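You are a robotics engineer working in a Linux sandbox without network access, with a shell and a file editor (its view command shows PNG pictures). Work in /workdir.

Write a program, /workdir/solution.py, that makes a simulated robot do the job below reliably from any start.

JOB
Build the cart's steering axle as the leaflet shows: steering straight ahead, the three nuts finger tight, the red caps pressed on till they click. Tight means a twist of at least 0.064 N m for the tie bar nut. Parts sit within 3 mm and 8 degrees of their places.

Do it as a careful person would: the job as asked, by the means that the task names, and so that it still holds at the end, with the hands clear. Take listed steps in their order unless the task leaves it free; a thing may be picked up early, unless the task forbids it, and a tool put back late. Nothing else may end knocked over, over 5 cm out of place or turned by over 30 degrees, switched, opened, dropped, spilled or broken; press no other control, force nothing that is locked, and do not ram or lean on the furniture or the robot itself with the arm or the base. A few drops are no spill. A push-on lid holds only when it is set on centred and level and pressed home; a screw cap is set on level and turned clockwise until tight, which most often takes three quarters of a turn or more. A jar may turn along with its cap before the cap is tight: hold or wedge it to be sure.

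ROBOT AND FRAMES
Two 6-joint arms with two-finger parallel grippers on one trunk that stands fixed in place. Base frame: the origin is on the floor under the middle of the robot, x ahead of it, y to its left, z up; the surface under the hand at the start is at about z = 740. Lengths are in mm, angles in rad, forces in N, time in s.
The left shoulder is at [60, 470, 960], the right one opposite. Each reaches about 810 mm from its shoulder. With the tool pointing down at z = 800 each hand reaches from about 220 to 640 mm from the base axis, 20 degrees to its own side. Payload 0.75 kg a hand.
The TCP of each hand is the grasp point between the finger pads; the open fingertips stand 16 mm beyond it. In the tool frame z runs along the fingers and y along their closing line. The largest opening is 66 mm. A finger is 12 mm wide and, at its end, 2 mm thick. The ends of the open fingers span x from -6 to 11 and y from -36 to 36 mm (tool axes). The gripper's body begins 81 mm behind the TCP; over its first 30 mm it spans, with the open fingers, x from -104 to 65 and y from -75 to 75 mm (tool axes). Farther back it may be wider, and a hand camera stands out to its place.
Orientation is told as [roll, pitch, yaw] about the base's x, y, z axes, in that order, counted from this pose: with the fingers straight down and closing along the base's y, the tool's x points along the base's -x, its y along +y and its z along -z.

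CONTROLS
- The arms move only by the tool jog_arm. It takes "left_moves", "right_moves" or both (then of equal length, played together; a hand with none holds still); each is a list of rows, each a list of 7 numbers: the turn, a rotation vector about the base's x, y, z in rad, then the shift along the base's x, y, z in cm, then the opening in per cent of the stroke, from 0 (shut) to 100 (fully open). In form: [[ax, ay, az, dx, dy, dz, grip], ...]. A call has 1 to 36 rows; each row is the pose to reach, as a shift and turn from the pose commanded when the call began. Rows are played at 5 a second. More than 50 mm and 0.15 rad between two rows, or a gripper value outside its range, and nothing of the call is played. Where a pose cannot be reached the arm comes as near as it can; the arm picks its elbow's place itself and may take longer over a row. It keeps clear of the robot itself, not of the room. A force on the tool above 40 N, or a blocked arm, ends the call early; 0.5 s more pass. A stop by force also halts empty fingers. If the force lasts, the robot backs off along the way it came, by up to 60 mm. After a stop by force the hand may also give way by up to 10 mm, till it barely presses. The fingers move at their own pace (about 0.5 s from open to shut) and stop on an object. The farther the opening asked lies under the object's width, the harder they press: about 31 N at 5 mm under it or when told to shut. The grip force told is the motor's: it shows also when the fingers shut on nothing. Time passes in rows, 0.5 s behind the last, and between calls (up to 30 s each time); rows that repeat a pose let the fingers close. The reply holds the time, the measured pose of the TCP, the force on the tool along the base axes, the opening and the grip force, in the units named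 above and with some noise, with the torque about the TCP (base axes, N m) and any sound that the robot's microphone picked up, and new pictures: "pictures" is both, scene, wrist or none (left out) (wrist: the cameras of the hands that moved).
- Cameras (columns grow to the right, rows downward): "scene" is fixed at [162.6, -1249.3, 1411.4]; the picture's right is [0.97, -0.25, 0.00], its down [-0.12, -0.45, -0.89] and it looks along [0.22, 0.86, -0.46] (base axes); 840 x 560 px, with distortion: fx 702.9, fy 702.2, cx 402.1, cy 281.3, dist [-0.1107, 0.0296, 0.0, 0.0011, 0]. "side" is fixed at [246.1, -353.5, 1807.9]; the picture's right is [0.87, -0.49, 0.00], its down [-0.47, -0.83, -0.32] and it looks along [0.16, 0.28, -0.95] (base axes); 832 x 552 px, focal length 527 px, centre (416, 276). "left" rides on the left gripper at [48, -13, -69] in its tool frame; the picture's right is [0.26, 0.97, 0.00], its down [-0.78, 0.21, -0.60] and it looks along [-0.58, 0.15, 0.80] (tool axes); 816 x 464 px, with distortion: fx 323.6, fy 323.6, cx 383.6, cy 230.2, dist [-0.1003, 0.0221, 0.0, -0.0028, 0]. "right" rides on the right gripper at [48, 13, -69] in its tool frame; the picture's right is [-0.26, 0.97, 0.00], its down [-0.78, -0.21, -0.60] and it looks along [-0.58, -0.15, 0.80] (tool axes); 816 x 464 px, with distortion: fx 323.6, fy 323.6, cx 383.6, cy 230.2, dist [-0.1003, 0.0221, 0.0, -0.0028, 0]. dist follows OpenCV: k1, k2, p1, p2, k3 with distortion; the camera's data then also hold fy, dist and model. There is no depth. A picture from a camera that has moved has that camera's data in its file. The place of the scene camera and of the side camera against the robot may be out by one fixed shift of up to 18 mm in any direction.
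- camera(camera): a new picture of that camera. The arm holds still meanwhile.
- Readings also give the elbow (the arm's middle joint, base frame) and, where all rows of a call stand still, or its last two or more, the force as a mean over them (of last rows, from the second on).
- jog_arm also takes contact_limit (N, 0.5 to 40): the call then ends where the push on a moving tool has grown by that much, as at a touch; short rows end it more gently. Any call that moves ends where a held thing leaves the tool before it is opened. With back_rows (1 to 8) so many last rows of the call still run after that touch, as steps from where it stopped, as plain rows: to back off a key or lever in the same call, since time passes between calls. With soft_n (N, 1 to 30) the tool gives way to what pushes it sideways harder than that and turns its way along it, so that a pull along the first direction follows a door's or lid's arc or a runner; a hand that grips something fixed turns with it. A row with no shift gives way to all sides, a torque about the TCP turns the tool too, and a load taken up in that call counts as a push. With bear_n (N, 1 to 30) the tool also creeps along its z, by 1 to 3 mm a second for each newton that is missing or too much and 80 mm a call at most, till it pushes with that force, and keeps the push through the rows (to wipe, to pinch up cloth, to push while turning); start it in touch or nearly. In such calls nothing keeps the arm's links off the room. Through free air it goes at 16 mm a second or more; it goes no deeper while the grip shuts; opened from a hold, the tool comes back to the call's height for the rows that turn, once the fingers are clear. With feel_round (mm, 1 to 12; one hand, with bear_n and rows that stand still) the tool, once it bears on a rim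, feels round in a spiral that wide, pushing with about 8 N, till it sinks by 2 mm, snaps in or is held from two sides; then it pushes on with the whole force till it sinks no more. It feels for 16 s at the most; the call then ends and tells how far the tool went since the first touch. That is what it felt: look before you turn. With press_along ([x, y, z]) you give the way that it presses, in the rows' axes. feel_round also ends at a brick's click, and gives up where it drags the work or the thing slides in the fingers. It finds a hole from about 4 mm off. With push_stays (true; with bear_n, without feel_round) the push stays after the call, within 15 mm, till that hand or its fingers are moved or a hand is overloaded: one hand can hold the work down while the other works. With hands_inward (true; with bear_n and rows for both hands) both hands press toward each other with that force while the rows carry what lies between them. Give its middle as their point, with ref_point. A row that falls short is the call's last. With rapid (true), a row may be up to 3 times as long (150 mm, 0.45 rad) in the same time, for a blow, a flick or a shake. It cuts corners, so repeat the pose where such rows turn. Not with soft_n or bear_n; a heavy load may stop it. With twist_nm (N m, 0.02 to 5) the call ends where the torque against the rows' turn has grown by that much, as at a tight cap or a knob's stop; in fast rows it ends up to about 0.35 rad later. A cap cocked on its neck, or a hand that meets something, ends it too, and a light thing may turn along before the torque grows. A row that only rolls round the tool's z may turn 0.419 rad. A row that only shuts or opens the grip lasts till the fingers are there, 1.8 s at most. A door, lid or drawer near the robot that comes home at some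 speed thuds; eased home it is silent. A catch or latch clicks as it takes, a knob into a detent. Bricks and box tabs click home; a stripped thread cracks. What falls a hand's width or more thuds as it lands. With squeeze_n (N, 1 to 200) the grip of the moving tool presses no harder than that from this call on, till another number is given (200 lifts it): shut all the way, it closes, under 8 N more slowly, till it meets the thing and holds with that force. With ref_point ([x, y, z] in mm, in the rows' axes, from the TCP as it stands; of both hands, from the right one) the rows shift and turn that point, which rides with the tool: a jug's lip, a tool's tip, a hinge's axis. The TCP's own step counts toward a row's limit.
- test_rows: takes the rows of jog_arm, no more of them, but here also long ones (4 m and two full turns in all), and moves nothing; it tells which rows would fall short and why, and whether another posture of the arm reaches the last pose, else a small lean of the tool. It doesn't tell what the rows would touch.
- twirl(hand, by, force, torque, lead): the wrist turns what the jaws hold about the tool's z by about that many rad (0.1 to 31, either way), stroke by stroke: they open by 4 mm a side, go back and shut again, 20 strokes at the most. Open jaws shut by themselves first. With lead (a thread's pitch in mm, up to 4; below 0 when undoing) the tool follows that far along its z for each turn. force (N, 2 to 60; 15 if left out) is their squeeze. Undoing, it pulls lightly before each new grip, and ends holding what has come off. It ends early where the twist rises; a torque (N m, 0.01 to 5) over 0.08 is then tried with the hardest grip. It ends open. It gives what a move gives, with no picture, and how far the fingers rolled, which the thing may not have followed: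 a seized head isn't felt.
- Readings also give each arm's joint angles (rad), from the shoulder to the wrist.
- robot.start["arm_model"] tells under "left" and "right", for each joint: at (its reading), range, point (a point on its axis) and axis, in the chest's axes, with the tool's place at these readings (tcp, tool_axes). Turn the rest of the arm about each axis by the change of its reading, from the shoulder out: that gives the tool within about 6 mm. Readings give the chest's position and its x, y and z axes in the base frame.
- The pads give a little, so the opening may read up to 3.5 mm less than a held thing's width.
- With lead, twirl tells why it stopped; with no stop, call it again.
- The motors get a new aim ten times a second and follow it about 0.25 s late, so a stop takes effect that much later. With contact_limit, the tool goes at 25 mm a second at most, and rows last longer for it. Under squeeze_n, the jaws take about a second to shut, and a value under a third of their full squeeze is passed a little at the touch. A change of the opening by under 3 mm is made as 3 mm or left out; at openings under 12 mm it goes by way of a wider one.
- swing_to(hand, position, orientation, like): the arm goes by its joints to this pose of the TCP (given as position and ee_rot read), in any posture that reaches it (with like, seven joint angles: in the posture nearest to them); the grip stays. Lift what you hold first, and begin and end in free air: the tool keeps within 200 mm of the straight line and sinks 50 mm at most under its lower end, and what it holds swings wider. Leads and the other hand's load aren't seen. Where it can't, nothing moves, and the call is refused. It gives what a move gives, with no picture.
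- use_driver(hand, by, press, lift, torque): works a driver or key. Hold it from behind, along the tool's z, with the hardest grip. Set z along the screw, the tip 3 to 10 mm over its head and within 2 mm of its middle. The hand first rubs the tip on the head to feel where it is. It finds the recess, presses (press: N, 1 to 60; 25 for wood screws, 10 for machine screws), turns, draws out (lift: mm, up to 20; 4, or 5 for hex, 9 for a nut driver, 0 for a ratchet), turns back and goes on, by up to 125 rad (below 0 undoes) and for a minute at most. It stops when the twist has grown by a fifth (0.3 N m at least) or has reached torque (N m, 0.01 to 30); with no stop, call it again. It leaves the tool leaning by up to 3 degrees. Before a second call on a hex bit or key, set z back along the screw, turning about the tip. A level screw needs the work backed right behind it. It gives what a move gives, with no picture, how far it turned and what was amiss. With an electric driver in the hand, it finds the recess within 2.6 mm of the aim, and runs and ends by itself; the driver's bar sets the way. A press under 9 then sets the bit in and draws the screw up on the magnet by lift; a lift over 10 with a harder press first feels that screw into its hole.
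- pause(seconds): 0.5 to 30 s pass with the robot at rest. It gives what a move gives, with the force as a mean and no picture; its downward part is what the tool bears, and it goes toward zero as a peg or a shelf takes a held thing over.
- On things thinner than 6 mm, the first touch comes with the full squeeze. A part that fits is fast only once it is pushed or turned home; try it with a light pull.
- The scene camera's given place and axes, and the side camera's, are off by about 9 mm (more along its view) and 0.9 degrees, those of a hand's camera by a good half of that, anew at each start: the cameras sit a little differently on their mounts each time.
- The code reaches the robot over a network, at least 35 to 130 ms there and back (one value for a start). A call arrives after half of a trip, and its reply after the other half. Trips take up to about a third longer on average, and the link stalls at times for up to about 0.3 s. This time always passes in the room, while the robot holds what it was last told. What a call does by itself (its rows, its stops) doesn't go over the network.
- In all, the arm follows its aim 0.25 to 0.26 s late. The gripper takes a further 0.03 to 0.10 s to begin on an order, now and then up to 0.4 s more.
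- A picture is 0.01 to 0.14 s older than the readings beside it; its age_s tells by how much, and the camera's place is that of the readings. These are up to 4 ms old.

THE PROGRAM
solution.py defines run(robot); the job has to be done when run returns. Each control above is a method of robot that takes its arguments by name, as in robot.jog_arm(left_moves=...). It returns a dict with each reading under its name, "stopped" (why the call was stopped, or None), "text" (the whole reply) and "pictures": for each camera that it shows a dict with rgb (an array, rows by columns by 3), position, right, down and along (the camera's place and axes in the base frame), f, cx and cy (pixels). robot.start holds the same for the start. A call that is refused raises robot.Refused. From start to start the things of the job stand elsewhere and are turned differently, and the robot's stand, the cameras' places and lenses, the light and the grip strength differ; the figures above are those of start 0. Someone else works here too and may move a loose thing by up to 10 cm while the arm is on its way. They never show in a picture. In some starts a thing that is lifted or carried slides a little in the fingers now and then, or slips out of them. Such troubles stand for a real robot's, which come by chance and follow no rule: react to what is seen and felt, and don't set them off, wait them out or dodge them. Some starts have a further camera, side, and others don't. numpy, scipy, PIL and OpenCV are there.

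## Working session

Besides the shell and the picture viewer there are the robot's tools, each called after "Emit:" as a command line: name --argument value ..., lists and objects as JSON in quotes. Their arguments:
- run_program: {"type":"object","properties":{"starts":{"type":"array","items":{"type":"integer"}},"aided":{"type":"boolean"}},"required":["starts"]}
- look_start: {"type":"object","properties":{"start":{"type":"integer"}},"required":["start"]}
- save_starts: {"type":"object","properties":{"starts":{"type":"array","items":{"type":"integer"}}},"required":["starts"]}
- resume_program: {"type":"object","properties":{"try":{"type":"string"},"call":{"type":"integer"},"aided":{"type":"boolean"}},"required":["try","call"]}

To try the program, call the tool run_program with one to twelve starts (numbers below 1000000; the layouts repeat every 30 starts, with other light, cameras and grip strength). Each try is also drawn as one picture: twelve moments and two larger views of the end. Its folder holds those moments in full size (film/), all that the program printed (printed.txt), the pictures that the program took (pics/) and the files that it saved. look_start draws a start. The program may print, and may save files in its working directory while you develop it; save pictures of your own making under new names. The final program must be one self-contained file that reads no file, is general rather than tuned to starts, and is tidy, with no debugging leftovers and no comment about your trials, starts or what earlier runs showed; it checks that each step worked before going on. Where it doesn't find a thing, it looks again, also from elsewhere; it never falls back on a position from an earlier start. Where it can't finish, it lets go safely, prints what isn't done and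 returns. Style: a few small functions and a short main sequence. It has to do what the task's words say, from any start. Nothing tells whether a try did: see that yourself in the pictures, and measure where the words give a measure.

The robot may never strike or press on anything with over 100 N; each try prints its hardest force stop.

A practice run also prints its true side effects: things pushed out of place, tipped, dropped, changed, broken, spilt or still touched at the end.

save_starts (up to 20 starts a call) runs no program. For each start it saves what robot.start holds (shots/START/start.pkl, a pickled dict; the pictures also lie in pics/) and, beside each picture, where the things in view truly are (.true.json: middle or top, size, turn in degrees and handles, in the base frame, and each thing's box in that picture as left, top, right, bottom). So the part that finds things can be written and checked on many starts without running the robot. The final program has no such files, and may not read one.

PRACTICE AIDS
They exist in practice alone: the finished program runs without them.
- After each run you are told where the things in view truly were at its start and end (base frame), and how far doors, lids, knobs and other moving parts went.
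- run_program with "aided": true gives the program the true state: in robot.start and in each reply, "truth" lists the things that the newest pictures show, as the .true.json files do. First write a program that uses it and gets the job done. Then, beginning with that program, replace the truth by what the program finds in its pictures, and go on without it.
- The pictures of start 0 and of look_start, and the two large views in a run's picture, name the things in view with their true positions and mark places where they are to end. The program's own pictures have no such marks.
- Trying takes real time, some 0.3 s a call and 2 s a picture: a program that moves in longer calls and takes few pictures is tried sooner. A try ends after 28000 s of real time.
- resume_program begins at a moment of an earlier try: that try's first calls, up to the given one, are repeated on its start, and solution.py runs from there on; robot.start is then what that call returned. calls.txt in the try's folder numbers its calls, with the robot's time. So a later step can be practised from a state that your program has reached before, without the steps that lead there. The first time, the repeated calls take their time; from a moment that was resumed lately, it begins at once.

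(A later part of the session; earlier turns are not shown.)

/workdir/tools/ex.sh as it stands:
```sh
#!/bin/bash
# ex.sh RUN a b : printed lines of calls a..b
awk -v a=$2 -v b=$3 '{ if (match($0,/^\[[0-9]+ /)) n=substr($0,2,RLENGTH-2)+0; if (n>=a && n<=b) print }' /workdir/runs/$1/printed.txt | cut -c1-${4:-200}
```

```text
[906 1833s] gripped [ 1.32 -0.43 -1.23 -0.14  0.09  0.05] 21.4 of 22.0
[907 1834s] track right knuckle 0.36 [-0.23 -0.33 -0.01] -8.9
[907 1834s] steer -11.9 [3.7, 2.0, 0.5] 21.4
[908 1836s] track right knuckle 0.37 [ 0.02 -0.33 -0.14] -10.0
[908 1836s] steer -16.6 [6.9, 5.1, -2.1] 21.4
[909 1837s] track right knuckle 0.37 [-0.13 -0.39  0.05] -11.3
[909 1837s] steer -20.3 [8.6, 7.1, -4.3] 21.4
Trying again, as the drawbar pin lay under the steering.
[912 1842s] MARK drawbar pin
[914 1850s] examine drawbar pin 0.95 [   3.97 -230.01   21.81] moved [-0.19  0.32  0.25] tilt 0
[914 1850s] plan right 0.3 True [-76.16  16.84   6.7 ] tilt 0
[917 1854s] at grasp [ 1.72 -0.41  2.69  0.01 -0.3   0.13]
[920 1858s] gripped [ 0.52 -0.    1.    0.16 -0.21 -0.5 ] 18.3 of 20.0
[921 1859s] in hand 0.81 18.3 [ 0.33  0.32 -0.26] [-0.04  1.08 -0.  ]
[923 1863s] in hand 0.82 18.3 [-0.34 -0.25  0.09] [ 0.12 -1.03 -0.02]
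[923 1863s] track yoke 0.63 [-0.15 -0.12  0.3 ] -7.8
[927 1868s] lined up [0. 0.] [-0.05  0.47 33.22  0.13 -0.1  -0.18]
[928 1869s] threading [ 1.76  4.19 30.39  0.98 -0.56  0.11] rise 30 [-1.4, -1.6, 9.7]
[930 1871s] in hand 0.79 18.3 [-0.32 -0.11 -0.14] [ 0.08 -0.42 -0.  ]
[930 1871s] track yoke 0.64 [ 0.03 -0.15  0.44] -8.6
[934 1875s] lined up [ 0.   -1.25] [-0.12 -1.67 32.04  0.11  0.06 -0.07]
[935 1876s] threading [ 0.57  0.01 23.23  0.1  -0.32 -0.06] rise 30 [0.7, -0.2, 0.9]
[936 1878s] down 0 [ 0.72  1.18  9.31  0.1  -0.19 -0.17] [0.2, -0.6, 1.0]
[937 1879s] down 0 [ 1.39  3.24  2.39  0.43 -0.3  -0.17] [-0.2, 1.0, 5.0]
[940 1883s] track yoke 0.6 [-0.2  -0.41  0.72] -11.4
[940 1883s] seat drawbar pin 0.84 0.85 [ 0.58 -0.21  2.87]
[940 1883s] MARK set_steering
[941 1886s] track yoke 0.61 [-0.08  0.28  0.02] -11.1
[945 1892s] at grasp [ 0.51  0.43  2.02  0.02 -0.11 -0.09]
[947 1894s] gripped [-0.    0.52  0.02 -0.02  0.02  0.25] 21.4 of 22.0
[948 1896s] track right knuckle 0.47 [-0.11 -0.06 -0.56] -1.1
[948 1896s] steer -0.9 [-5.2, -4.1, 2.4] 21.4
[949 1897s] track right knuckle 0.47 [-0.25 -0.17 -0.47] 0.6
[949 1897s] steer 0.9 [-6.0, -2.9, 1.8] 21.4
[953 1903s] track right knuckle 0.55 [-0.13 -0.28 -0.18] 0.2
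[955 1909s] track left knuckle 0.52 [-0.31 -0.12  0.47] -0.2
[957 1916s] track yoke 0.72 [ 0.01 -0.21  0.1 ] 0.2
[958 1918s] track right knuckle 0.6 [-0.11 -0.33 -0.14] 1.0
[960 1924s] track left knuckle 0.54 [ 0.13 -0.39  0.66] 0.4
The steering axle is built.
[962 1929s] MARK end
real s 4019 cpu s 243

start 99: the program ran to its end; ended at 2175 s after 1029 calls; force stops 1, the hardest at 49 N; side effects: none; picture: runs/030_start99/film.png
truly, at the start (base frame, mm): left steering knuckle middle [556.0, 256.0, 768.0], turned -167.0 degrees; right steering knuckle middle [507.0, -317.0, 768.0], turned -165.0 degrees; steering yoke middle [542.0, -523.0, 763.0], turned -128.0 degrees; steering tie bar middle [581.0, -50.0, 768.0], turned -90.0 degrees; thrust collar middle [581.0, 161.0, 756.0], turned 69.0 degrees; link spacer middle [458.0, 181.0, 757.0], turned 24.0 degrees; tie bar washer middle [385.0, -282.0, 762.0], turned -90.0 degrees; thrust collar middle [303.0, 274.0, 756.0], turned 130.0 degrees; link spacer middle [314.0, -29.0, 757.0], turned 111.0 degrees; tie bar washer middle [385.0, -334.0, 762.0], turned -90.0 degrees; thrust collar middle [421.0, 295.0, 756.0], turned -79.0 degrees; link spacer middle [326.0, 408.0, 745.0], turned -78.0 degrees; tie bar washer middle [385.0, -386.0, 762.0], turned -90.0 degrees; drawbar pin middle [307.0, -199.0, 774.0], turned -126.0 degrees; tie bar nut middle [430.0, -487.0, 744.0], turned -91.0 degrees; kingpin cap middle [255.0, -106.0, 747.0], turned -162.0 degrees
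truly, at the end (base frame, mm): left steering knuckle middle [467.0, 117.0, 800.0], turned -90.0 degrees; right steering knuckle middle [468.0, -217.0, 800.0], turned -89.0 degrees; steering yoke middle [427.0, -50.0, 801.0], turned -90.0 degrees; steering tie bar middle [509.0, -49.0, 801.0], turned -90.0 degrees; thrust collar middle [429.0, 90.0, 781.0], turned 67.0 degrees; link spacer middle [508.0, 90.0, 794.0], turned -12.0 degrees; tie bar washer middle [509.0, -50.0, 804.0], turned -107.0 degrees; thrust collar middle [428.0, -50.0, 781.0], turned -34.0 degrees; link spacer middle [509.0, -188.0, 794.0], turned 35.0 degrees; tie bar washer middle [508.0, 90.0, 804.0], turned -29.0 degrees; thrust collar middle [429.0, -190.0, 781.0], turned -2.0 degrees; link spacer middle [509.0, -50.0, 794.0], turned -150.0 degrees; tie bar washer middle [509.0, -189.0, 804.0], turned -114.0 degrees; drawbar pin middle [352.0, -50.0, 784.0], turned -105.0 degrees; kingpin cap middle [429.0, -50.0, 825.0], turned -57.0 degrees; tie bar nut middle [509.0, -50.0, 809.0], turned -179.0 degrees
eer -16.5 [2.3, 3.7, 0.4] 31.9
[973 2059s] track yoke 0.67 [ 0.14 -0.39  0.37] -3.0
[973 2059s] steer 0.7 [2.8, 3.9, 0.5] 31.9
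[974 2060s] track yoke 0.7 [ 0.26 -0.44  0.28] -0.4
[974 2060s] steer 3.7 [4.4, 5.5, -0.9] 31.9
[978 2067s] track right knuckle 0.51 [ 0.41 -0.18  0.52] -1.6
[980 2074s] track left knuckle 0.66 [ 0.56 -0.48 -0.29] -1.9
[982 2081s] track yoke 0.71 [ 0.52 -0.67  0.21] -0.4
[983 2083s] track right knuckle 0.52 [ 0.78 -0.48  0.39] -1.6
[985 2090s] track left knuckle 0.6 [ 0.41 -0.48 -0.2 ] -1.8
[985 2090s] MARK drawbar pin
[988 2103s] examine drawbar pin 0.93 [-120.89 -148.96   22.36] moved [0.13 0.1  0.47] tilt 0
[988 2103s] plan right 0.3 True [-77.98   1.89   6.7 ] tilt 0
[991 2107s] at grasp [-0.38 -0.29  0.73  0.06  0.12 -0.2 ]
[992 2108s] gripped [-0.   -0.39  0.72  0.14  0.12 -0.08] 18.5 of 20.0
[993 2110s] in hand 0.64 18.5 [ 0.26 -0.29 -0.62] [-0.06 -0.74  0.02]
[995 2113s] in hand 0.75 18.5 [-0.28 -0.44  0.19] [ 0.01 -1.56  0.03]
[995 2113s] track yoke 0.61 [ 0.5  -0.32  0.26] -1.1
[999 2117s] lined up [0. 0.] [-0.99 -0.52 32.95 -0.27  0.25  0.14]
[1000 2119s] threading [ 2.15  1.29 25.02  0.47 -0.3  -0.19] rise 30 [0.5, 0.7, -0.1]
[1001 2120s] down 0 [ 1.55  1.37 11.99  0.55 -0.18 -0.13] [0.8, 0.1, 1.8]
[1002 2121s] down 0 [ 1.66  2.4   2.97  0.64 -0.48 -0.13] [-0.6, -0.4, 3.9]
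[1003 2122s] down 0 [ 1.82  2.68  2.58  0.6  -0.66 -0.13] [0.5, 1.3, 5.4]
[1004 2123s] down 1 [ 1.91  2.87  1.74  0.85 -0.46 -0.01] [-0.9, -0.6, 5.6]
[1007 2128s] track yoke 0.61 [ 0.37 -0.14  0.17] -3.6
[1007 2128s] seat drawbar pin 0.95 0.88 [ 0.76 -0.26  3.3 ]
[1007 2128s] MARK set_steering
[1008 2130s] track yoke 0.66 [ 0.13 -0.1   0.16] -3.1
[1012 2136s] at grasp [ 0.92  0.08 -0.76  0.07 -0.04 -0.1 ]
[1013 2138s] gripped [ 1.01  0.08 -1.26  0.08  0.02 -0.11] 21.6 of 22.0
[1014 2139s] track right knuckle 0.36 [0.23 0.15 0.02] -1.1
[1014 2139s] steer 0.2 [-3.6, -2.5, 1.4] 21.6
[1015 2140s] track right knuckle 0.36 [ 0.35  0.42 -0.05] -0.3
[1015 2140s] steer 1.5 [-7.0, -4.1, 3.8] 21.6
[1016 2142s] track right knuckle 0.37 [ 0.18  0.8  -0.1 ] 0.1
[1016 2142s] steer 2.4 [-6.4, -4.9, 4.5] 21.6
[1020 2148s] track right knuckle 0.58 [0.22 0.07 0.04] 0.9
[1022 2155s] track left knuckle 0.58 [ 0.04 -0.57 -0.35] 0.1
[1024 2162s] track yoke 0.69 [ 0.52 -0.76  0.34] 0.4
[1025 2164s] track right knuckle 0.52 [0.99 0.03 0.53] 1.1
[1027 2170s] track left knuckle 0.63 [ 0.12 -0.47 -0.27] 0.5
The steering axle is built.
[1029 2175s] MARK end
real s 4152 cpu s 278

start 112: the program ran to its end; ended at 1816 s after 891 calls; force stops 0; side effects: none; picture: runs/030_start112/film.png
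truly, at the start (base frame, mm): left steering knuckle middle [528.0, 130.0, 768.0], turned 128.0 degrees; right steering knuckle middle [414.0, -342.0, 768.0], turned -20.0 degrees; steering yoke middle [461.0, -544.0, 765.0], turned -22.0 degrees; steering tie bar middle [531.0, -100.0, 768.0], turned -90.0 degrees; thrust collar middle [262.0, -44.0, 756.0], turned 118.0 degrees; link spacer middle [420.0, 142.0, 757.0], turned -83.0 degrees; tie bar washer middle [335.0, -332.0, 762.0], turned -90.0 degrees; thrust collar middle [298.0, 19.0, 756.0], turned 109.0 degrees; link spacer middle [411.0, 106.0, 757.0], turned -43.0 degrees; tie bar washer middle [335.0, -384.0, 762.0], turned -90.0 degrees; thrust collar middle [432.0, 269.0, 756.0], turned -92.0 degrees; link spacer middle [313.0, 274.0, 757.0], turned 164.0 degrees; tie bar washer middle [335.0, -436.0, 762.0], turned -90.0 degrees; drawbar pin middle [283.0, -194.0, 774.0], turned -27.0 degrees; tie bar nut middle [383.0, -466.0, 756.0], turned 72.0 degrees; kingpin cap middle [399.0, 207.0, 759.0], turned -171.0 degrees
truly, at the end (base frame, mm): left steering knuckle middle [416.0, 67.0, 800.0], turned -91.0 degrees; right steering knuckle middle [416.0, -267.0, 800.0], turned -90.0 degrees; steering yoke middle [376.0, -100.0, 801.0], turned -91.0 degrees; steering tie bar middle [458.0, -100.0, 801.0], turned -90.0 degrees; thrust collar middle [377.0, -100.0, 781.0], turned 131.0 degrees; link spacer middle [458.0, -239.0, 794.0], turned -151.0 degrees; tie bar washer middle [458.0, -101.0, 804.0], turned -94.0 degrees; thrust collar middle [377.0, -240.0, 781.0], turned 84.0 degrees; link spacer middle [457.0, 39.0, 794.0], turned -77.0 degrees; tie bar washer middle [458.0, -240.0,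 804.0], turned -95.0 degrees; thrust collar middle [378.0, 40.0, 781.0], turned -122.0 degrees; link spacer middle [458.0, -101.0, 794.0], turned 137.0 degrees; tie bar washer middle [458.0, 39.0, 804.0], turned -15.0 degrees; drawbar pin middle [300.0, -99.0, 784.0], turned -19.0 degrees; tie bar nut middle [458.0, -101.0, 809.0], turned 127.0 degrees; kingpin cap middle [378.0, 40.0, 825.0], turned 162.0 degrees
se is now the measured one []
[832 1692s] stroke True 0.02 False 12.2 [-0.3, -0.3, 1.8] [0.11, -0.15, 0.04] []
[834 1696s] track right knuckle 0.52 [-0.26 -0.34  0.38] -9.1
[834 1696s] MARK set_steering
[835 1698s] track yoke 0.66 [ 0.02 -0.37  0.61] -8.6
[839 1704s] at grasp [ 0.72  1.28  1.43  0.51 -0.51  0.32]
[840 1706s] gripped [ 1.02 -0.91  0.33  0.08 -0.39  0.48] 21.7 of 22.0
[841 1707s] track right knuckle 0.46 [ 0.07 -0.48  0.25] -1.7
[841 1707s] steer -2.2 [-3.0, -2.2, 2.6] 21.7
[845 1714s] track right knuckle 0.51 [-0.41 -0.14  0.25] -0.9
[847 1722s] track left knuckle 0.68 [-0.22 -0.38 -0.03] -2.2
[849 1729s] track yoke 0.68 [-0.15 -0.07  0.15] -2.4
[850 1732s] track right knuckle 0.57 [-0.38  0.01  0.3 ] -1.4
[852 1738s] track left knuckle 0.65 [-0.45 -0.37  0.04] -2.1
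[852 1738s] MARK drawbar pin
[855 1750s] examine drawbar pin 0.81 [-94.83 -93.89  21.98] moved [0.35 0.17 0.01] tilt 0
[855 1750s] plan right 0.3 True [-77.93   3.2    6.7 ] tilt 0
[858 1754s] at grasp [ 0.57  0.45  0.64  0.18 -0.2   0.34]
[859 1755s] gripped [ 0.67  0.35  0.44  0.14 -0.16  0.22] 18.5 of 20.0
[860 1757s] in hand 0.86 18.5 [-0.06  0.43 -0.4 ] [-0.2   0.82  0.07]
[862 1760s] in hand 0.81 18.5 [ 0.1  -0.18 -0.08] [-0.02 -0.29  0.02]
[862 1760s] track yoke 0.57 [-0.06  0.03  0.26] -2.4
[863 1761s] lined up [0. 0.] [ 0.44 -0.26 32.95  0.06 -0.05  0.17]
[864 1762s] threading [-0.06 -1.35 21.09 -0.05  0.38 -0.22] rise 30 [0.1, -1.2, 0.9]
[865 1764s] down 0 [ 0.48 -0.39  4.31  0.04  0.32 -0.22] [0.7, 0.0, 1.8]
[866 1765s] down 0 [ 1.18  1.68  1.48  0.37  0.09 -0.1 ] [-1.7, -0.7, 8.0]
[869 1769s] track yoke 0.52 [-0.09 -0.31  0.03] -4.0
[869 1769s] seat drawbar pin 0.87 0.81 [ 0.39 -0.38  3.3 ]
[869 1769s] MARK set_steering
[870 1772s] track yoke 0.74 [-0.14  0.06  0.73] -3.6
[874 1778s] at grasp [-1.53 -1.05 -1.63 -0.33  0.51 -0.04]
[876 1781s] gripped [-0.53 -0.36 -0.93 -0.13  0.37  0.24] 21.7 of 22.0
[877 1782s] track right knuckle 0.4 [ 0.5  -0.54 -0.66] -0.1
[877 1782s] steer 0.5 [-6.1, -4.3, 3.5] 21.7
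[878 1783s] track right knuckle 0.4 [ 0.02 -0.54 -0.46] 0.3
[878 1783s] steer 1.4 [-0.4, 0.4, 0.3] 21.7
[882 1789s] track right knuckle 0.52 [-0.43  0.08 -0.03] 0.0
[884 1795s] track left knuckle 0.63 [-0.09 -0.35 -0.08] -0.6
[886 1803s] track yoke 0.7 [-0.22  0.09  0.33] -0.9
[887 1805s] track right knuckle 0.55 [-0.23  0.21  0.27] -0.0
[889 1811s] track left knuckle 0.63 [-0.01 -0.31  0.08] -0.5
The steering axle is built.
[891 1816s] MARK end
real s 3416 cpu s 209
```

```bash
cd /workdir; for r in runs/030_start*; do echo "$(basename $r): $(grep '^Trying again' $r/printed.txt | sed 's/Trying again, as //' | tr '\n' ' ')"; done; grep -n "passed its limit" runs/030_start*/printed.txt | cut -c1-160; ls runs/030_start91/film; cp runs/030_start91/film.png v/a.png
```

```text
030_start100: the thrust collar sticks on its pin. the nut is not between the fingers. the nut is not between the fingers. no hand can take the nut. the nut is not between the fingers. 
030_start105: 
030_start106: 
030_start108: the thrust collar has turned between the fingers. 
030_start112: the fingers have missed the yoke. the yoke sticks on its pin. 
030_start114: the spacer lay under the steering. the tie bar sticks on its pin. the nut lay under the steering. the fingers have missed the nut. the fingers have missed the nut. a finger is held up over the nut. 
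030_start91: 
030_start92: 
030_start94: the tie bar is not between the fingers. no hand can take the nut. 
030_start95: the red cap has turned between the fingers. the red cap has turned between the fingers. the spacer has turned between the fingers. the spacer has turned between the fingers. 
030_start97: the drawbar pin lay under the steering. 
030_start99: the red cap is not where it was seen. 
runs/030_start91/printed.txt:63:[97 250s] CALL jog_arm stopped in row 1 (left hand): the force on the tool passed its limit at 52 N (the readings are from after
runs/030_start99/printed.txt:182:[245 570s] CALL jog_arm stopped in row 2 (right hand): the force on the tool passed its limit at 49 N (the readings are from af
00_0s.png
01_54s.png
02_94s.png
03_201s.png
04_308s.png
05_484s.png
06_665s.png
07_908s.png
08_1118s.png
09_1394s.png
10_1632s.png
11_1929s.png
```

View /workdir/runs/030_start91/film.png

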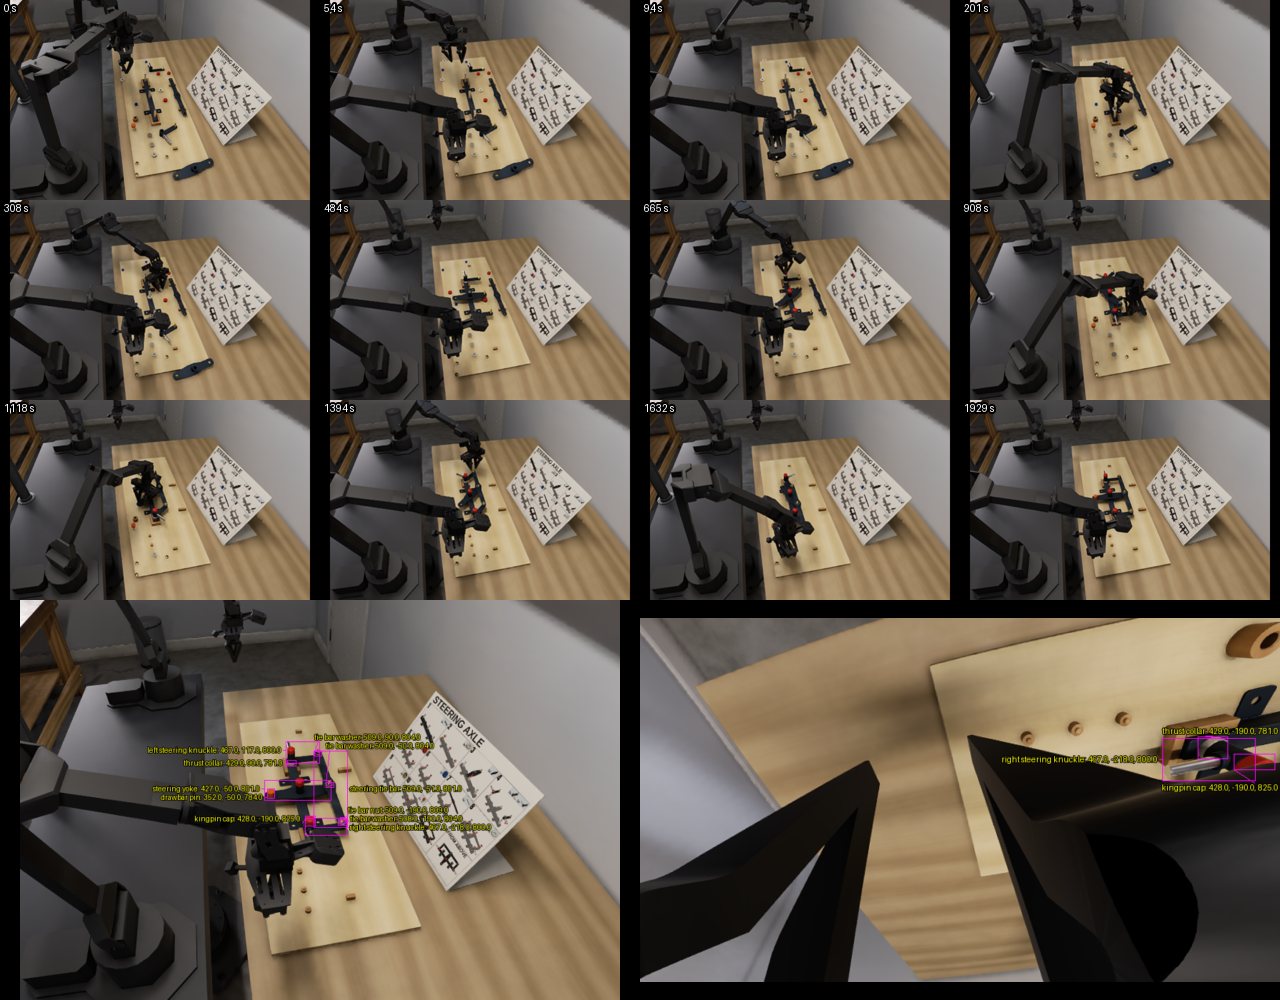

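```bash
cd /workdir && tools/ex.sh 030_start91 88 104 170; echo; tools/ex.sh 030_start99 238 256 170; echo; grep -n -B7 "turned between" runs/030_start95/printed.txt runs/030_start108/printed.txt | cut -d- -f3- | cut -c1-140
```

```text
[89 232s] track beam 0.48 [ 0.19 -0.37 -0.23] 0.0
[89 232s] seat thrust collar 0.33 0.53 [-0.28  0.   -1.41]
[89 232s] MARK thrust collar
[92 243s] examine thrust collar 0.91 [-101.26  433.48   -6.86] moved [-0.43  0.01 -0.65] tilt 9
[92 243s] plan left 3.1 True [-0.   0.  24.7] tilt 20
[96 249s] at grasp [-0.31 -0.35  1.74 -0.3  -0.02  0.16]
[97 250s] CALL jog_arm stopped in row 1 (left hand): the force on the tool passed its limit at 52 N (the readings are from after the stop); the commanded pose is now the 
[98 250s] gripped [-4.91  0.57  0.84 -0.42  0.92  0.51] 24.8 of 24.6
[99 252s] in hand 0.84 23.2 [ 0.32 -0.9  -1.47] [-0.08 -2.38 -0.  ]
[101 256s] in hand 0.78 23.2 [-0.53 -0.3   0.19] [0.03 1.38 0.04]
[101 256s] track beam 0.69 [0.29 0.01 0.17] 0.0
[104 260s] lined up [0. 0.] [-0.36  0.28 53.4   0.23 -0.25 -0.31]

[238 558s] bear 29 [ 6.73 -1.24  7.5   0.96 -1.78 -0.39] [-4.4, -4.9, 30.1] False
[241 562s] track beam 0.47 [ 0.16 -0.28  0.42] 0.0
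[243 566s] bear 20 [ 6.16  4.84  9.27  1.57 -1.81  0.25] [-0.1, -0.9, 21.9] False
[244 569s] bear 29 [  1.45  12.7  -13.93   2.15  -1.89   0.85] [-5.7, -1.7, 30.8] False
[245 570s] CALL jog_arm stopped in row 2 (right hand): the force on the tool passed its limit at 49 N (the readings are from after the stop); the commanded pose is now th
[248 573s] track beam 0.45 [0.38 0.12 0.47] 0.0
[248 573s] seat red cap -1.0 0.01 [ 0.01  0.08 -0.  ]
[249 577s] track beam 0.55 [0.2  0.14 0.12] 0.0
[249 577s] seat red cap -1.0 0.0 [0. 0. 0.]
[251 583s] track beam 0.55 [0.24 0.05 0.03] 0.0
[251 583s] seat red cap -1.0 0.07 [-0.01  0.04 -1.24]
[252 586s] track beam 0.61 [0.32 0.44 0.4 ] 0.0
[252 586s] seat red cap -1.0 0.0 [0. 0. 0.]
[252 586s] examine red cap -1.0 [   3.06 -136.62   71.71] moved [ 3.06  3.38 -9.99] tilt 180
Trying again, as the red cap is not where it was seen.
[252 586s] MARK red cap
[254 591s] seek red cap [   0. -140.    0.]
[256 598s] seek red cap [   0. -140.    0.]
[256 598s] identify red cap [ 108. -104.] [ 103. -106.    7.] 0.89 180

[185 419s] gripped [-0.2   0.06 -0.2   0.2  -0.15 -0.19] 21.0 of 22.0
[186 421s] in hand 0.37 21.0 [ 2.1  -0.9  -2.99] [-0.03 16.26 -0.08]
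[188 425s] in hand 0.46 21.0 [-1.62 -0.5   2.17] [ 0.06 -2.9  -0.1 ]
[188 425s] track beam 0.45 [-0.39  0.39  0.04] 0.0
[190 428s] lined up [0. 0.] [ 0.07  0.76 12.97  0.25 -0.34  0.28]
[191 429s] threading [ 2.92  2.48  8.58  0.55 -0.79 -0.25] rise 10 [-0.3, -1.8, 10.8]
[193 431s] in hand 0.59 21.0 [-0.61 -0.4   0.5 ] [ 0.01 16.56 -0.05]
runs/030_start95/printed.txt:142:Trying again, as the red cap has turned between the fingers.

[280 642s] MARK red cap
[282 659s] examine red cap 0.77 [100.39 -41.35   6.98] moved [-0.03  0.59  0.03] tilt 0
[282 659s] plan right 0.7 True [ 0.   0.  64.7] tilt 0
[286 668s] at grasp [ 1.61  1.25  3.47  0.46 -0.5  -0.12]
[288 671s] gripped [-1.46 -1.58 -1.53 -0.1   0.02 -0.15] 20.6 of 22.0
[289 672s] in hand 0.44 20.6 [-0.96 -0.41  0.94] [0.04 2.16 0.09]
[291 678s] in hand 0.51 20.6 [ 2.93 -0.69 -2.08] [ -0.29 -36.83   0.08]
runs/030_start95/printed.txt:200:Trying again, as the red cap has turned between the fingers.

[372 825s] MARK spacer
[376 846s] examine spacer 0.74 [-100.57   80.95    5.31] moved [-1.07 -0.19  0.29] tilt 0
[376 846s] plan right 0.3 True [  80.   -140.02   36.7 ] tilt 0
[379 850s] at grasp [-0.7  -0.97 -1.38  0.09 -0.03  0.01]
[380 851s] gripped [-0.68 -2.28 -2.28 -0.19  0.1   0.06] 14.3 of 15.6
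[381 853s] in hand 0.2 14.3 [ 1.95 -0.    2.2 ] [ 0.04 36.58 -0.01]
[383 859s] in hand 0.46 14.3 [-0.1  -0.2  -0.15] [-0.02 16.06  0.06]
runs/030_start95/printed.txt:259:Trying again, as the spacer has turned between the fingers.

[427 939s] MARK spacer
[431 958s] examine spacer 0.75 [-73.68 120.59   5.17] moved [-0.79  0.26  0.15] tilt 0
[431 958s] plan right 1.2 True [ 64.81 -46.9   36.7 ] tilt 8
[434 962s] at grasp [-1.03  0.2   0.34 -0.12  0.12  0.08]
[435 964s] gripped [-0.14  0.88  0.12  0.09  0.25 -0.12] 15.0 of 15.6
[436 965s] in hand 0.25 15.0 [-4.06  0.17 -0.14] [ 0.04 34.81 -0.03]
[438 970s] in hand 0.35 15.0 [1.13 0.09 2.71] [-0.01 35.53 -0.03]
runs/030_start95/printed.txt:292:Trying again, as the spacer has turned between the fingers.

[88 263s] gripped [ 1.71 -0.85  0.58  0.18 -0.2  -0.23] 23.8 of 24.6
[89 265s] in hand 0.7 23.8 [-0.24  0.46 -0.17] [-0.21  1.03 -0.  ]
[91 271s] in hand 0.65 23.8 [-0.42 -0.22  0.25] [0.04 1.13 0.03]
[91 271s] track beam 0.63 [ 0.3  -0.84 -0.49] 0.0
[93 273s] lined up [0. 0.] [-0.64 -0.01 52.98 -0.03  0.12  0.01]
[94 274s] threading [ 1.63 -0.9  45.57 -0.44 -0.28  0.12] rise 50 [-3.7, 4.5, 8.5]
[96 276s] in hand 0.52 23.2 [-0.15 -0.28 -2.64] [-1.01 24.38  0.43]
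runs/030_start108/printed.txt:69:Trying again, as the thrust collar has turned between the fingers.
```

```bash
cd /workdir && python3 tools/ev.py 030_start95 held 180 440 -n 270 2>&1 | tail -2; cat tools/ev.py | head -40
```

```text
"""ev.py RUN TAG[,TAG] [first last] [-k kind] [-e]: overlays of logged events"""
exec(open('/workdir/tools/lib.py').read())
a=sys.argv[1:];ev='-e' in a;kd=a[a.index('-k')+1] if '-k' in a else '';n=int(a[a.index('-n')+1]) if '-n' in a else 200
lo,hi=(int(a[2]),int(a[3])) if len(a)>3 and a[2].isdigit() else (0,1e9)
ims=[]
for r in a[0].split(','):
  for e in getlog(r)['events']:
    if e[1] in a[1].split(',') and lo<=e[0]<=hi and kd in e[2].name:
        _,tag,kind,T,views,parts,i=e;scene=[(JIG,np.eye(4))]+[(p.kind.solids,p.pose) for j,p in enumerate(parts) if j!=i]
        for v in views:
            im=overlay(v,kind,T,scene,r=kind.radius*(1.8 if kind.turns>1 else 1.1),n=n if kind.turns>1 else 2*n);cv2.putText(im,f'{r[-2:]} {e[0]} {tag}',(2,12),0,.4,(255,255,255));ims.append(im)
            if ev:
                P=Patch(v,carry(T,kind.middle),kind.radius*1.8,scene);x=P.channels.transpose(1,2,0).clip(0,255).astype('uint8')[...,::-1]
                y=np.repeat(((P.evidence(kind.colour)+1)*127).astype('uint8')[...,None],3,2);ims.append(cv2.resize(np.vstack([x,y]),(len(im)//2,len(im))))
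tile(ims)
```

View /workdir/v/a.png

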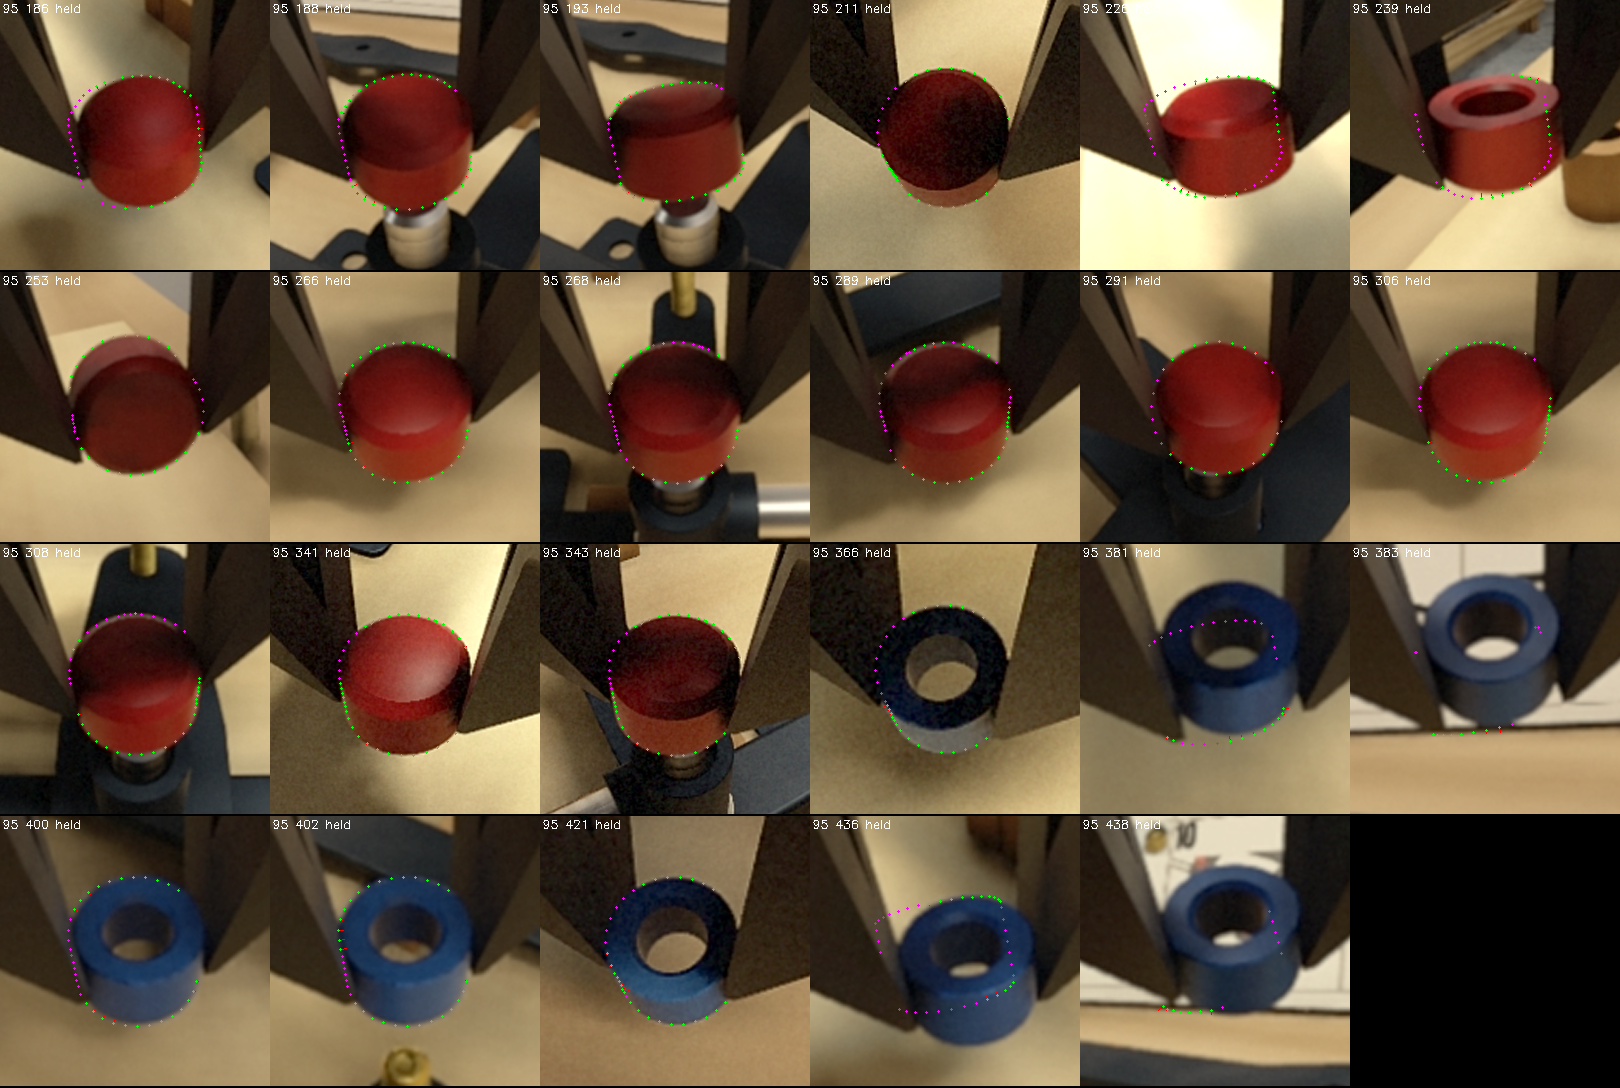

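```bash
cd /workdir && cat src/e_calibration.py; cat src/c_view.py | sed -n 1,155p | grep -n "def edges" -A62
```

```text
# ---------------------------------------------------------------- finding the jig and the arms' errors

ERROR_SPREAD = np.array([30, 30, 10] + [0.06] + [0.04] * 5 + [0.6] * 3 + [5] * 3 + [0.008] * 3)


def find_beam(view):
    """The pose at which the beam's dark shape lies in a picture."""
    cell, half = 3.0, 110
    ground = (np.mgrid[-half:half + 1, -half:half + 1] * cell).reshape(2, -1).T
    points = np.c_[ground, np.full(len(ground), 12.0)]
    pixels = view.pixels(points)
    seen = view.inside(pixels) & np.isinf(cast(view.eye, unit(points - view.eye), view.fingers)[0])
    dark = TESTS['black'](*view.colours(pixels.reshape(2 * half + 1, -1, 2))) > 0
    image, best = ((dark - 0.1) * seen.reshape(dark.shape)).astype('f4'), (0, np.eye(4))
    for yaw in np.arange(-0.3, 0.31, 0.04):
        ahead, y = ((np.mgrid[-66:67, -70:71] * cell).transpose(1, 2, 0) @ turn(Z * yaw)[:2, :2]).transpose(2, 0, 1)
        x, y = abs(ahead), abs(y)
        tube, tabs = (x < 13) & (y < 165), (x > 15) & (x < 50) & (abs(y - 85) < 16)
        around = (x < 60) & (y < 195) & ((x > 25) | (y > 180)) & ((x > 54) | (abs(y - 85) > 26))
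        bar = (abs(ahead - 152) < 25) & (y < 150)
        shape = (tube + 2.0 * tabs - around + 0.4 * bar).astype('f4')
        scores = cv2.filter2D(image, -1, shape, borderType=cv2.BORDER_CONSTANT) / shape.clip(0).sum()
        if scores.max() > best[0]:
            best = scores.max(), pose((*ground[scores.argmax()], 0), turn(Z * yaw))
    return best[1]


def fit_errors(arm, views, prior, reaches):
    """Fits the arm's errors to the edges of the jig and of its own fingers. Gives the share that fits in each view."""
    for reach in reaches:
        found = []
        for view in views:
            arm.place_view(view)
            scene = [(JIG, np.eye(4))]
            view_reach = reach if view is views[-1] or reach < 4 else 4
            found.append((view.edges(JIG, np.eye(4), scene, view_reach),
                          [view.edges(solids[:1], T, scene, 1.5 * view_reach) for solids, T in view.fingers]))

        def misses(errors):
            parts = []
            for view, (jig, tips) in zip(views, found):
                camera, tool = arm.camera(view, errors), arm.tool(view.q, errors)
                parts.append(view.misses(jig, np.eye(4), camera))
                parts += [0.4 * view.misses(tip, tool @ pose(Y * side * view.opening / 2), camera) for side, tip in zip(FINGERS, tips)]
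            return np.concatenate(parts)
        arm.errors = solve(misses, arm.errors, prior, ERROR_SPREAD, max(reach / 3, 0.6), 5)[0]
    for view in views:
        arm.place_view(view)
    return np.array([(abs(view.misses(jig, np.eye(4))) < 1.2).sum() / max(len(jig[0]), 50) for view, (jig, _) in zip(views, found)])
85:    def edges(self, solids, T, scene, reach):
86-        """Looks for a body's silhouette within so many pixels of where it is expected.
87-
88-        Gives the visible silhouette points in the body's frame, their normals and the edges' places
89-        in undistorted coordinates, and whether an edge was found.
90-        """
91-        eye = carry(inverse(T), self.eye)
92-        outlines = [solid.outline(eye) for solid in solids]
93-        own, tangents = (np.vstack([outline[i] for outline in outlines]) for i in (0, 1))
94-        colours = np.repeat([solid.colour for solid in solids], [len(outline[0]) for outline in outlines])
95-        points, pixel = carry(T, own), 1 / self.focal[0]
96-        flat = self.flat(points)
97-        along = unit(self.flat(carry(T, own + 0.1 * tangents)) - flat)
98-        normals = np.c_[-along[:, 1], along[:, 0]]
99-        keep = self.inside(self.distort(flat), 4) & np.isin(colours, [*SIGNALS, *GLOSSY]) & (norm(flat, axis=1) < 1.8)
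100-        own, points, flat, along, normals, colours = (a[keep] for a in (own, points, flat, along, normals, colours))
101-        probes = np.vstack([flat + normals * pixel * d for d in (-0.3, 1.0, 3.0)])
102-        far, met = (a.reshape(3, -1) for a in cast(self.eye, self.rays(probes), scene + self.fingers))
103-        distance = norm(points - self.eye, axis=1)
104-        keep = (far[0] > distance - np.where(np.isin(colours, GLOSSY), 1.7, 4)) & (met[0] == colours) & (far[1:] > distance - 12).all(0)
105-        colours = np.array([signal_for(colour, set(behind)) for colour, *behind in zip(colours, *met[1:])], 'U8')
106-        keep &= colours != ''
107-        own, flat, along, normals, colours = (a[keep] for a in (own, flat, along, normals, colours))
108-        steps = np.arange(-reach - 1.5, reach + 1.6, 0.5)
109-        offset, found = np.zeros(len(own)), np.zeros(len(own), bool)
110-        for colour in set(colours):
111-            rows = np.flatnonzero(colours == colour)
112-            line = flat[rows, None] + normals[rows, None] * steps[:, None] * pixel
113-            profile = np.mean([self.signal(colour, self.distort(line + along[rows, None] * d * pixel)) for d in (-1, 0, 1)], 0)
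114-            offset[rows], found[rows] = steepest_fall(profile, steps, reach)
115-        return own, normals, flat + normals * offset[:, None] * pixel, found
116-
117-    @staticmethod
118-    def sample(image, pixels):
119-        u, v = pixels.astype('f4').transpose(2, 0, 1)
120-        return cv2.remap(image, u, v, cv2.INTER_LINEAR, borderMode=cv2.BORDER_REPLICATE)
121-
122-    def misses(self, edges, T, camera=None):
123-        """How many pixels the found edges lie from the body's outline at this pose."""
124-        own, normals, places, found = edges
125-        return ((self.flat(carry(T, own), camera) - places) * normals).sum(1)[found] * self.focal[0]
126-
127-
128-def signal_for(colour, backgrounds):
129-    """The name of the signal that shows the outline of a colour against these backgrounds, if there is one."""
130-    return next((name for name in [colour] + ['any'] * (colour in GLOSSY) if name in SIGNALS and backgrounds <= SIGNALS[name][1]), '')
131-
132-
133-def steepest_fall(profiles, steps, reach):
134-    """Where each profile falls most steeply, with a liking for the middle, and whether that is an edge."""
135-    fall, at = profiles[:, :-4] - profiles[:, 4:], steps[2:-2]
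136-    rows = np.arange(len(fall))
137-    peaks = (fall[:, 1:-1] >= fall[:, :-2]) & (fall[:, 1:-1] > fall[:, 2:])
138-    best = 1 + (fall[:, 1:-1] * peaks / (1 + (at[1:-1] / reach) ** 2)).argmax(1)
139-    a, b, c = (fall[rows, best + i] for i in (-1, 0, 1))
140-    fine = np.clip(0.5 * (a - c) / np.minimum(a - 2 * b + c, -1e-6), -1, 1)
141-    return at[best] + 0.5 * fine, peaks[rows, best - 1] & (b > 1)
142-
143-
144-def solve(misses, start, mean, spread, scale, rounds=3):
145-    """Robust least squares on pixel misses, with a Gaussian prior. Gives the values and their covariance."""
146-    values, steps = np.array(start, float), np.diag(np.minimum(spread, 1.0) * 0.01)
147-    base = misses(values)
```

```bash
cd /workdir && sed -n 60,120p tools/lib.py; sed -n 70,110p tools/hooks.py
```

```text
    return np.nan_to_num(np.take_along_axis(st,k,0)[0]).clip(0,255).astype('uint8')[...,::-1].copy()
def top(V,x0,x1,y0,y1,z,s,T=np.eye(4),tick=20,gamma=1,**k):
    A,B=np.meshgrid(np.arange(x1,x0,-1/s),np.arange(y1,y0,-1/s),indexing='ij')
    im=(255*(sweep(V,carry(T,np.stack([A,B,0*A+z],-1)),**k)/255.)**gamma).astype('uint8')
    for x in range(-(-x0//tick)*tick,x1,tick): cv2.line(im,(0,int((x1-x)*s)),(8,int((x1-x)*s)),(0,255,0));cv2.putText(im,str(x),(9,int((x1-x)*s)+4),0,.35,(255,0,0))
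    for y in range(-(-y0//tick)*tick,y1,tick): cv2.line(im,(int((y1-y)*s),0),(int((y1-y)*s),8),(0,255,0));cv2.putText(im,str(y),(int((y1-y)*s)-10,18),0,.35,(255,0,0))
    return im
def overlay(v,kind,T,scene,r=None,n=240,reach=2.5):
    p=carry(T,kind.middle);u=v.pixels(p);k=(r or kind.radius*1.4)*323/carry(inverse(v.camera),p)[2]/n*2
    M=np.array([[-k,0,u[0]+k*n/2],[0,-k,u[1]+k*n/2]])
    im=cv2.warpAffine((255*((v.rgb*v.balance()).clip(0,255)/255)**.7).astype('uint8')[...,::-1],M,(n,n),flags=cv2.INTER_CUBIC|cv2.WARP_INVERSE_MAP)
    own,nn,pl,f=v.edges(kind.solids,T,scene+[(kind.solids,T)],reach);to=lambda a:tuple(((M[:,2]-a)/k).round().astype(int))
    for a,b,g in zip(v.pixels(carry(T,own)),v.distort(pl),f):
        if g: cv2.line(im,to(a),to(b),(0,0,255))
        cv2.circle(im,to(a),1,(0,255,0) if g else (255,0,255),-1)
    return im
exec(open('/workdir/tools/hooks.py').read().replace('CALL0','0'))
def folder(r): return sorted(glob.glob(f'/workdir/runs/{r}*'),key=lambda p:(len(p),p))[0]
def getlog(r):
    f=folder(r);L=loads(open(f+'/log.pkl','rb').read(),None,f);L['events']=[loads(e,None,f) for e in L['events']];return L
def getstate(r,n=None):
    f=folder(r);return loads(open(f+f'/state_{n:04d}.pkl' if n else sorted(glob.glob(f+'/state_*'))[0],'rb').read(),None,f)
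def surveyed(r): return [e[2] for e in getlog(r)['events'] if e[1]=='survey'][0]
_PF={}
def picfile(f,call,hand):
    if f not in _PF:
        L=loads(open(f+'/log.pkl','rb').read(),None,f);cs=[c[0] for c in L['calls'] if c[1]=='camera' or 'pictures' in c[2]]
        fs=[p for p in sorted(glob.glob(f+'/pics/*.png'),key=lambda p:int(os.path.basename(p).split('_')[0])) if 'left' in p or 'right' in p]
        _PF[f]=dict(zip(cs[::-1],fs[::-1]))
    return _PF[f].get(call,f+f'/pics/000_{hand}.png')
def joints_log(r,hand,a,b):
    L=getlog(r);arm=[x for x in getstate(r).arms if x.hand==hand][0];out=[]
    for n,name,k,o in L['calls']:
        arm.read(o);out.append((n,k,arm.q.copy(),arm.tool(),o))
    return arm,[x for x in out if a<=x[0]<=b]
def commands_log(r,hand):
    arm,J=joints_log(r,hand,0,1e9);cmd=forward([a for a in getstate(r).arms if a.hand==hand][0].command);out=[]
    for n,k,q,T,o in J:
        if hand+'_moves' in k:
            C=backward(np.array([pose(cmd[:3,3]+np.array(r[3:6])*10,turn(r[:3])@cmd[:3,:3]) for r in k[hand+'_moves']]));cmd=forward(C[-1])
            if o['stopped']: cmd=forward(q)
            out.append((n,C,q,T,o))
    return arm,out
            if robot: a.read(robot.start)
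    return o
class LazyView(View):
    def __getattr__(s, n):
        if n not in ('rgb', 'smooth'): raise AttributeError(n)
        s.rgb = cv2.imread(picfile(s.folder, s.call, s.hand))[..., ::-1].copy(); s.smooth = cv2.GaussianBlur(s.rgb, (0, 0), 0.9)
        return s.__dict__[n]
def mark(bench, name):
    say('MARK', name); open(f'state_{CALLS[0]:04d}.pkl', 'wb').write(dumps(bench))
def event(*a): LOG['events'].append(dumps((CALLS[0], *a)))
def resumed(robot):
    b = loads(_zl.decompress(_b64.b64decode(STATE)), robot)
    if 'fixup' in globals(): fixup(b)
    return b
_inner_run = run
def run(robot):
    try: _inner_run(Counted(robot))
    except BaseException: _tb.print_exc()
    finally: open('log.pkl', 'wb').write(dumps(LOG))
```

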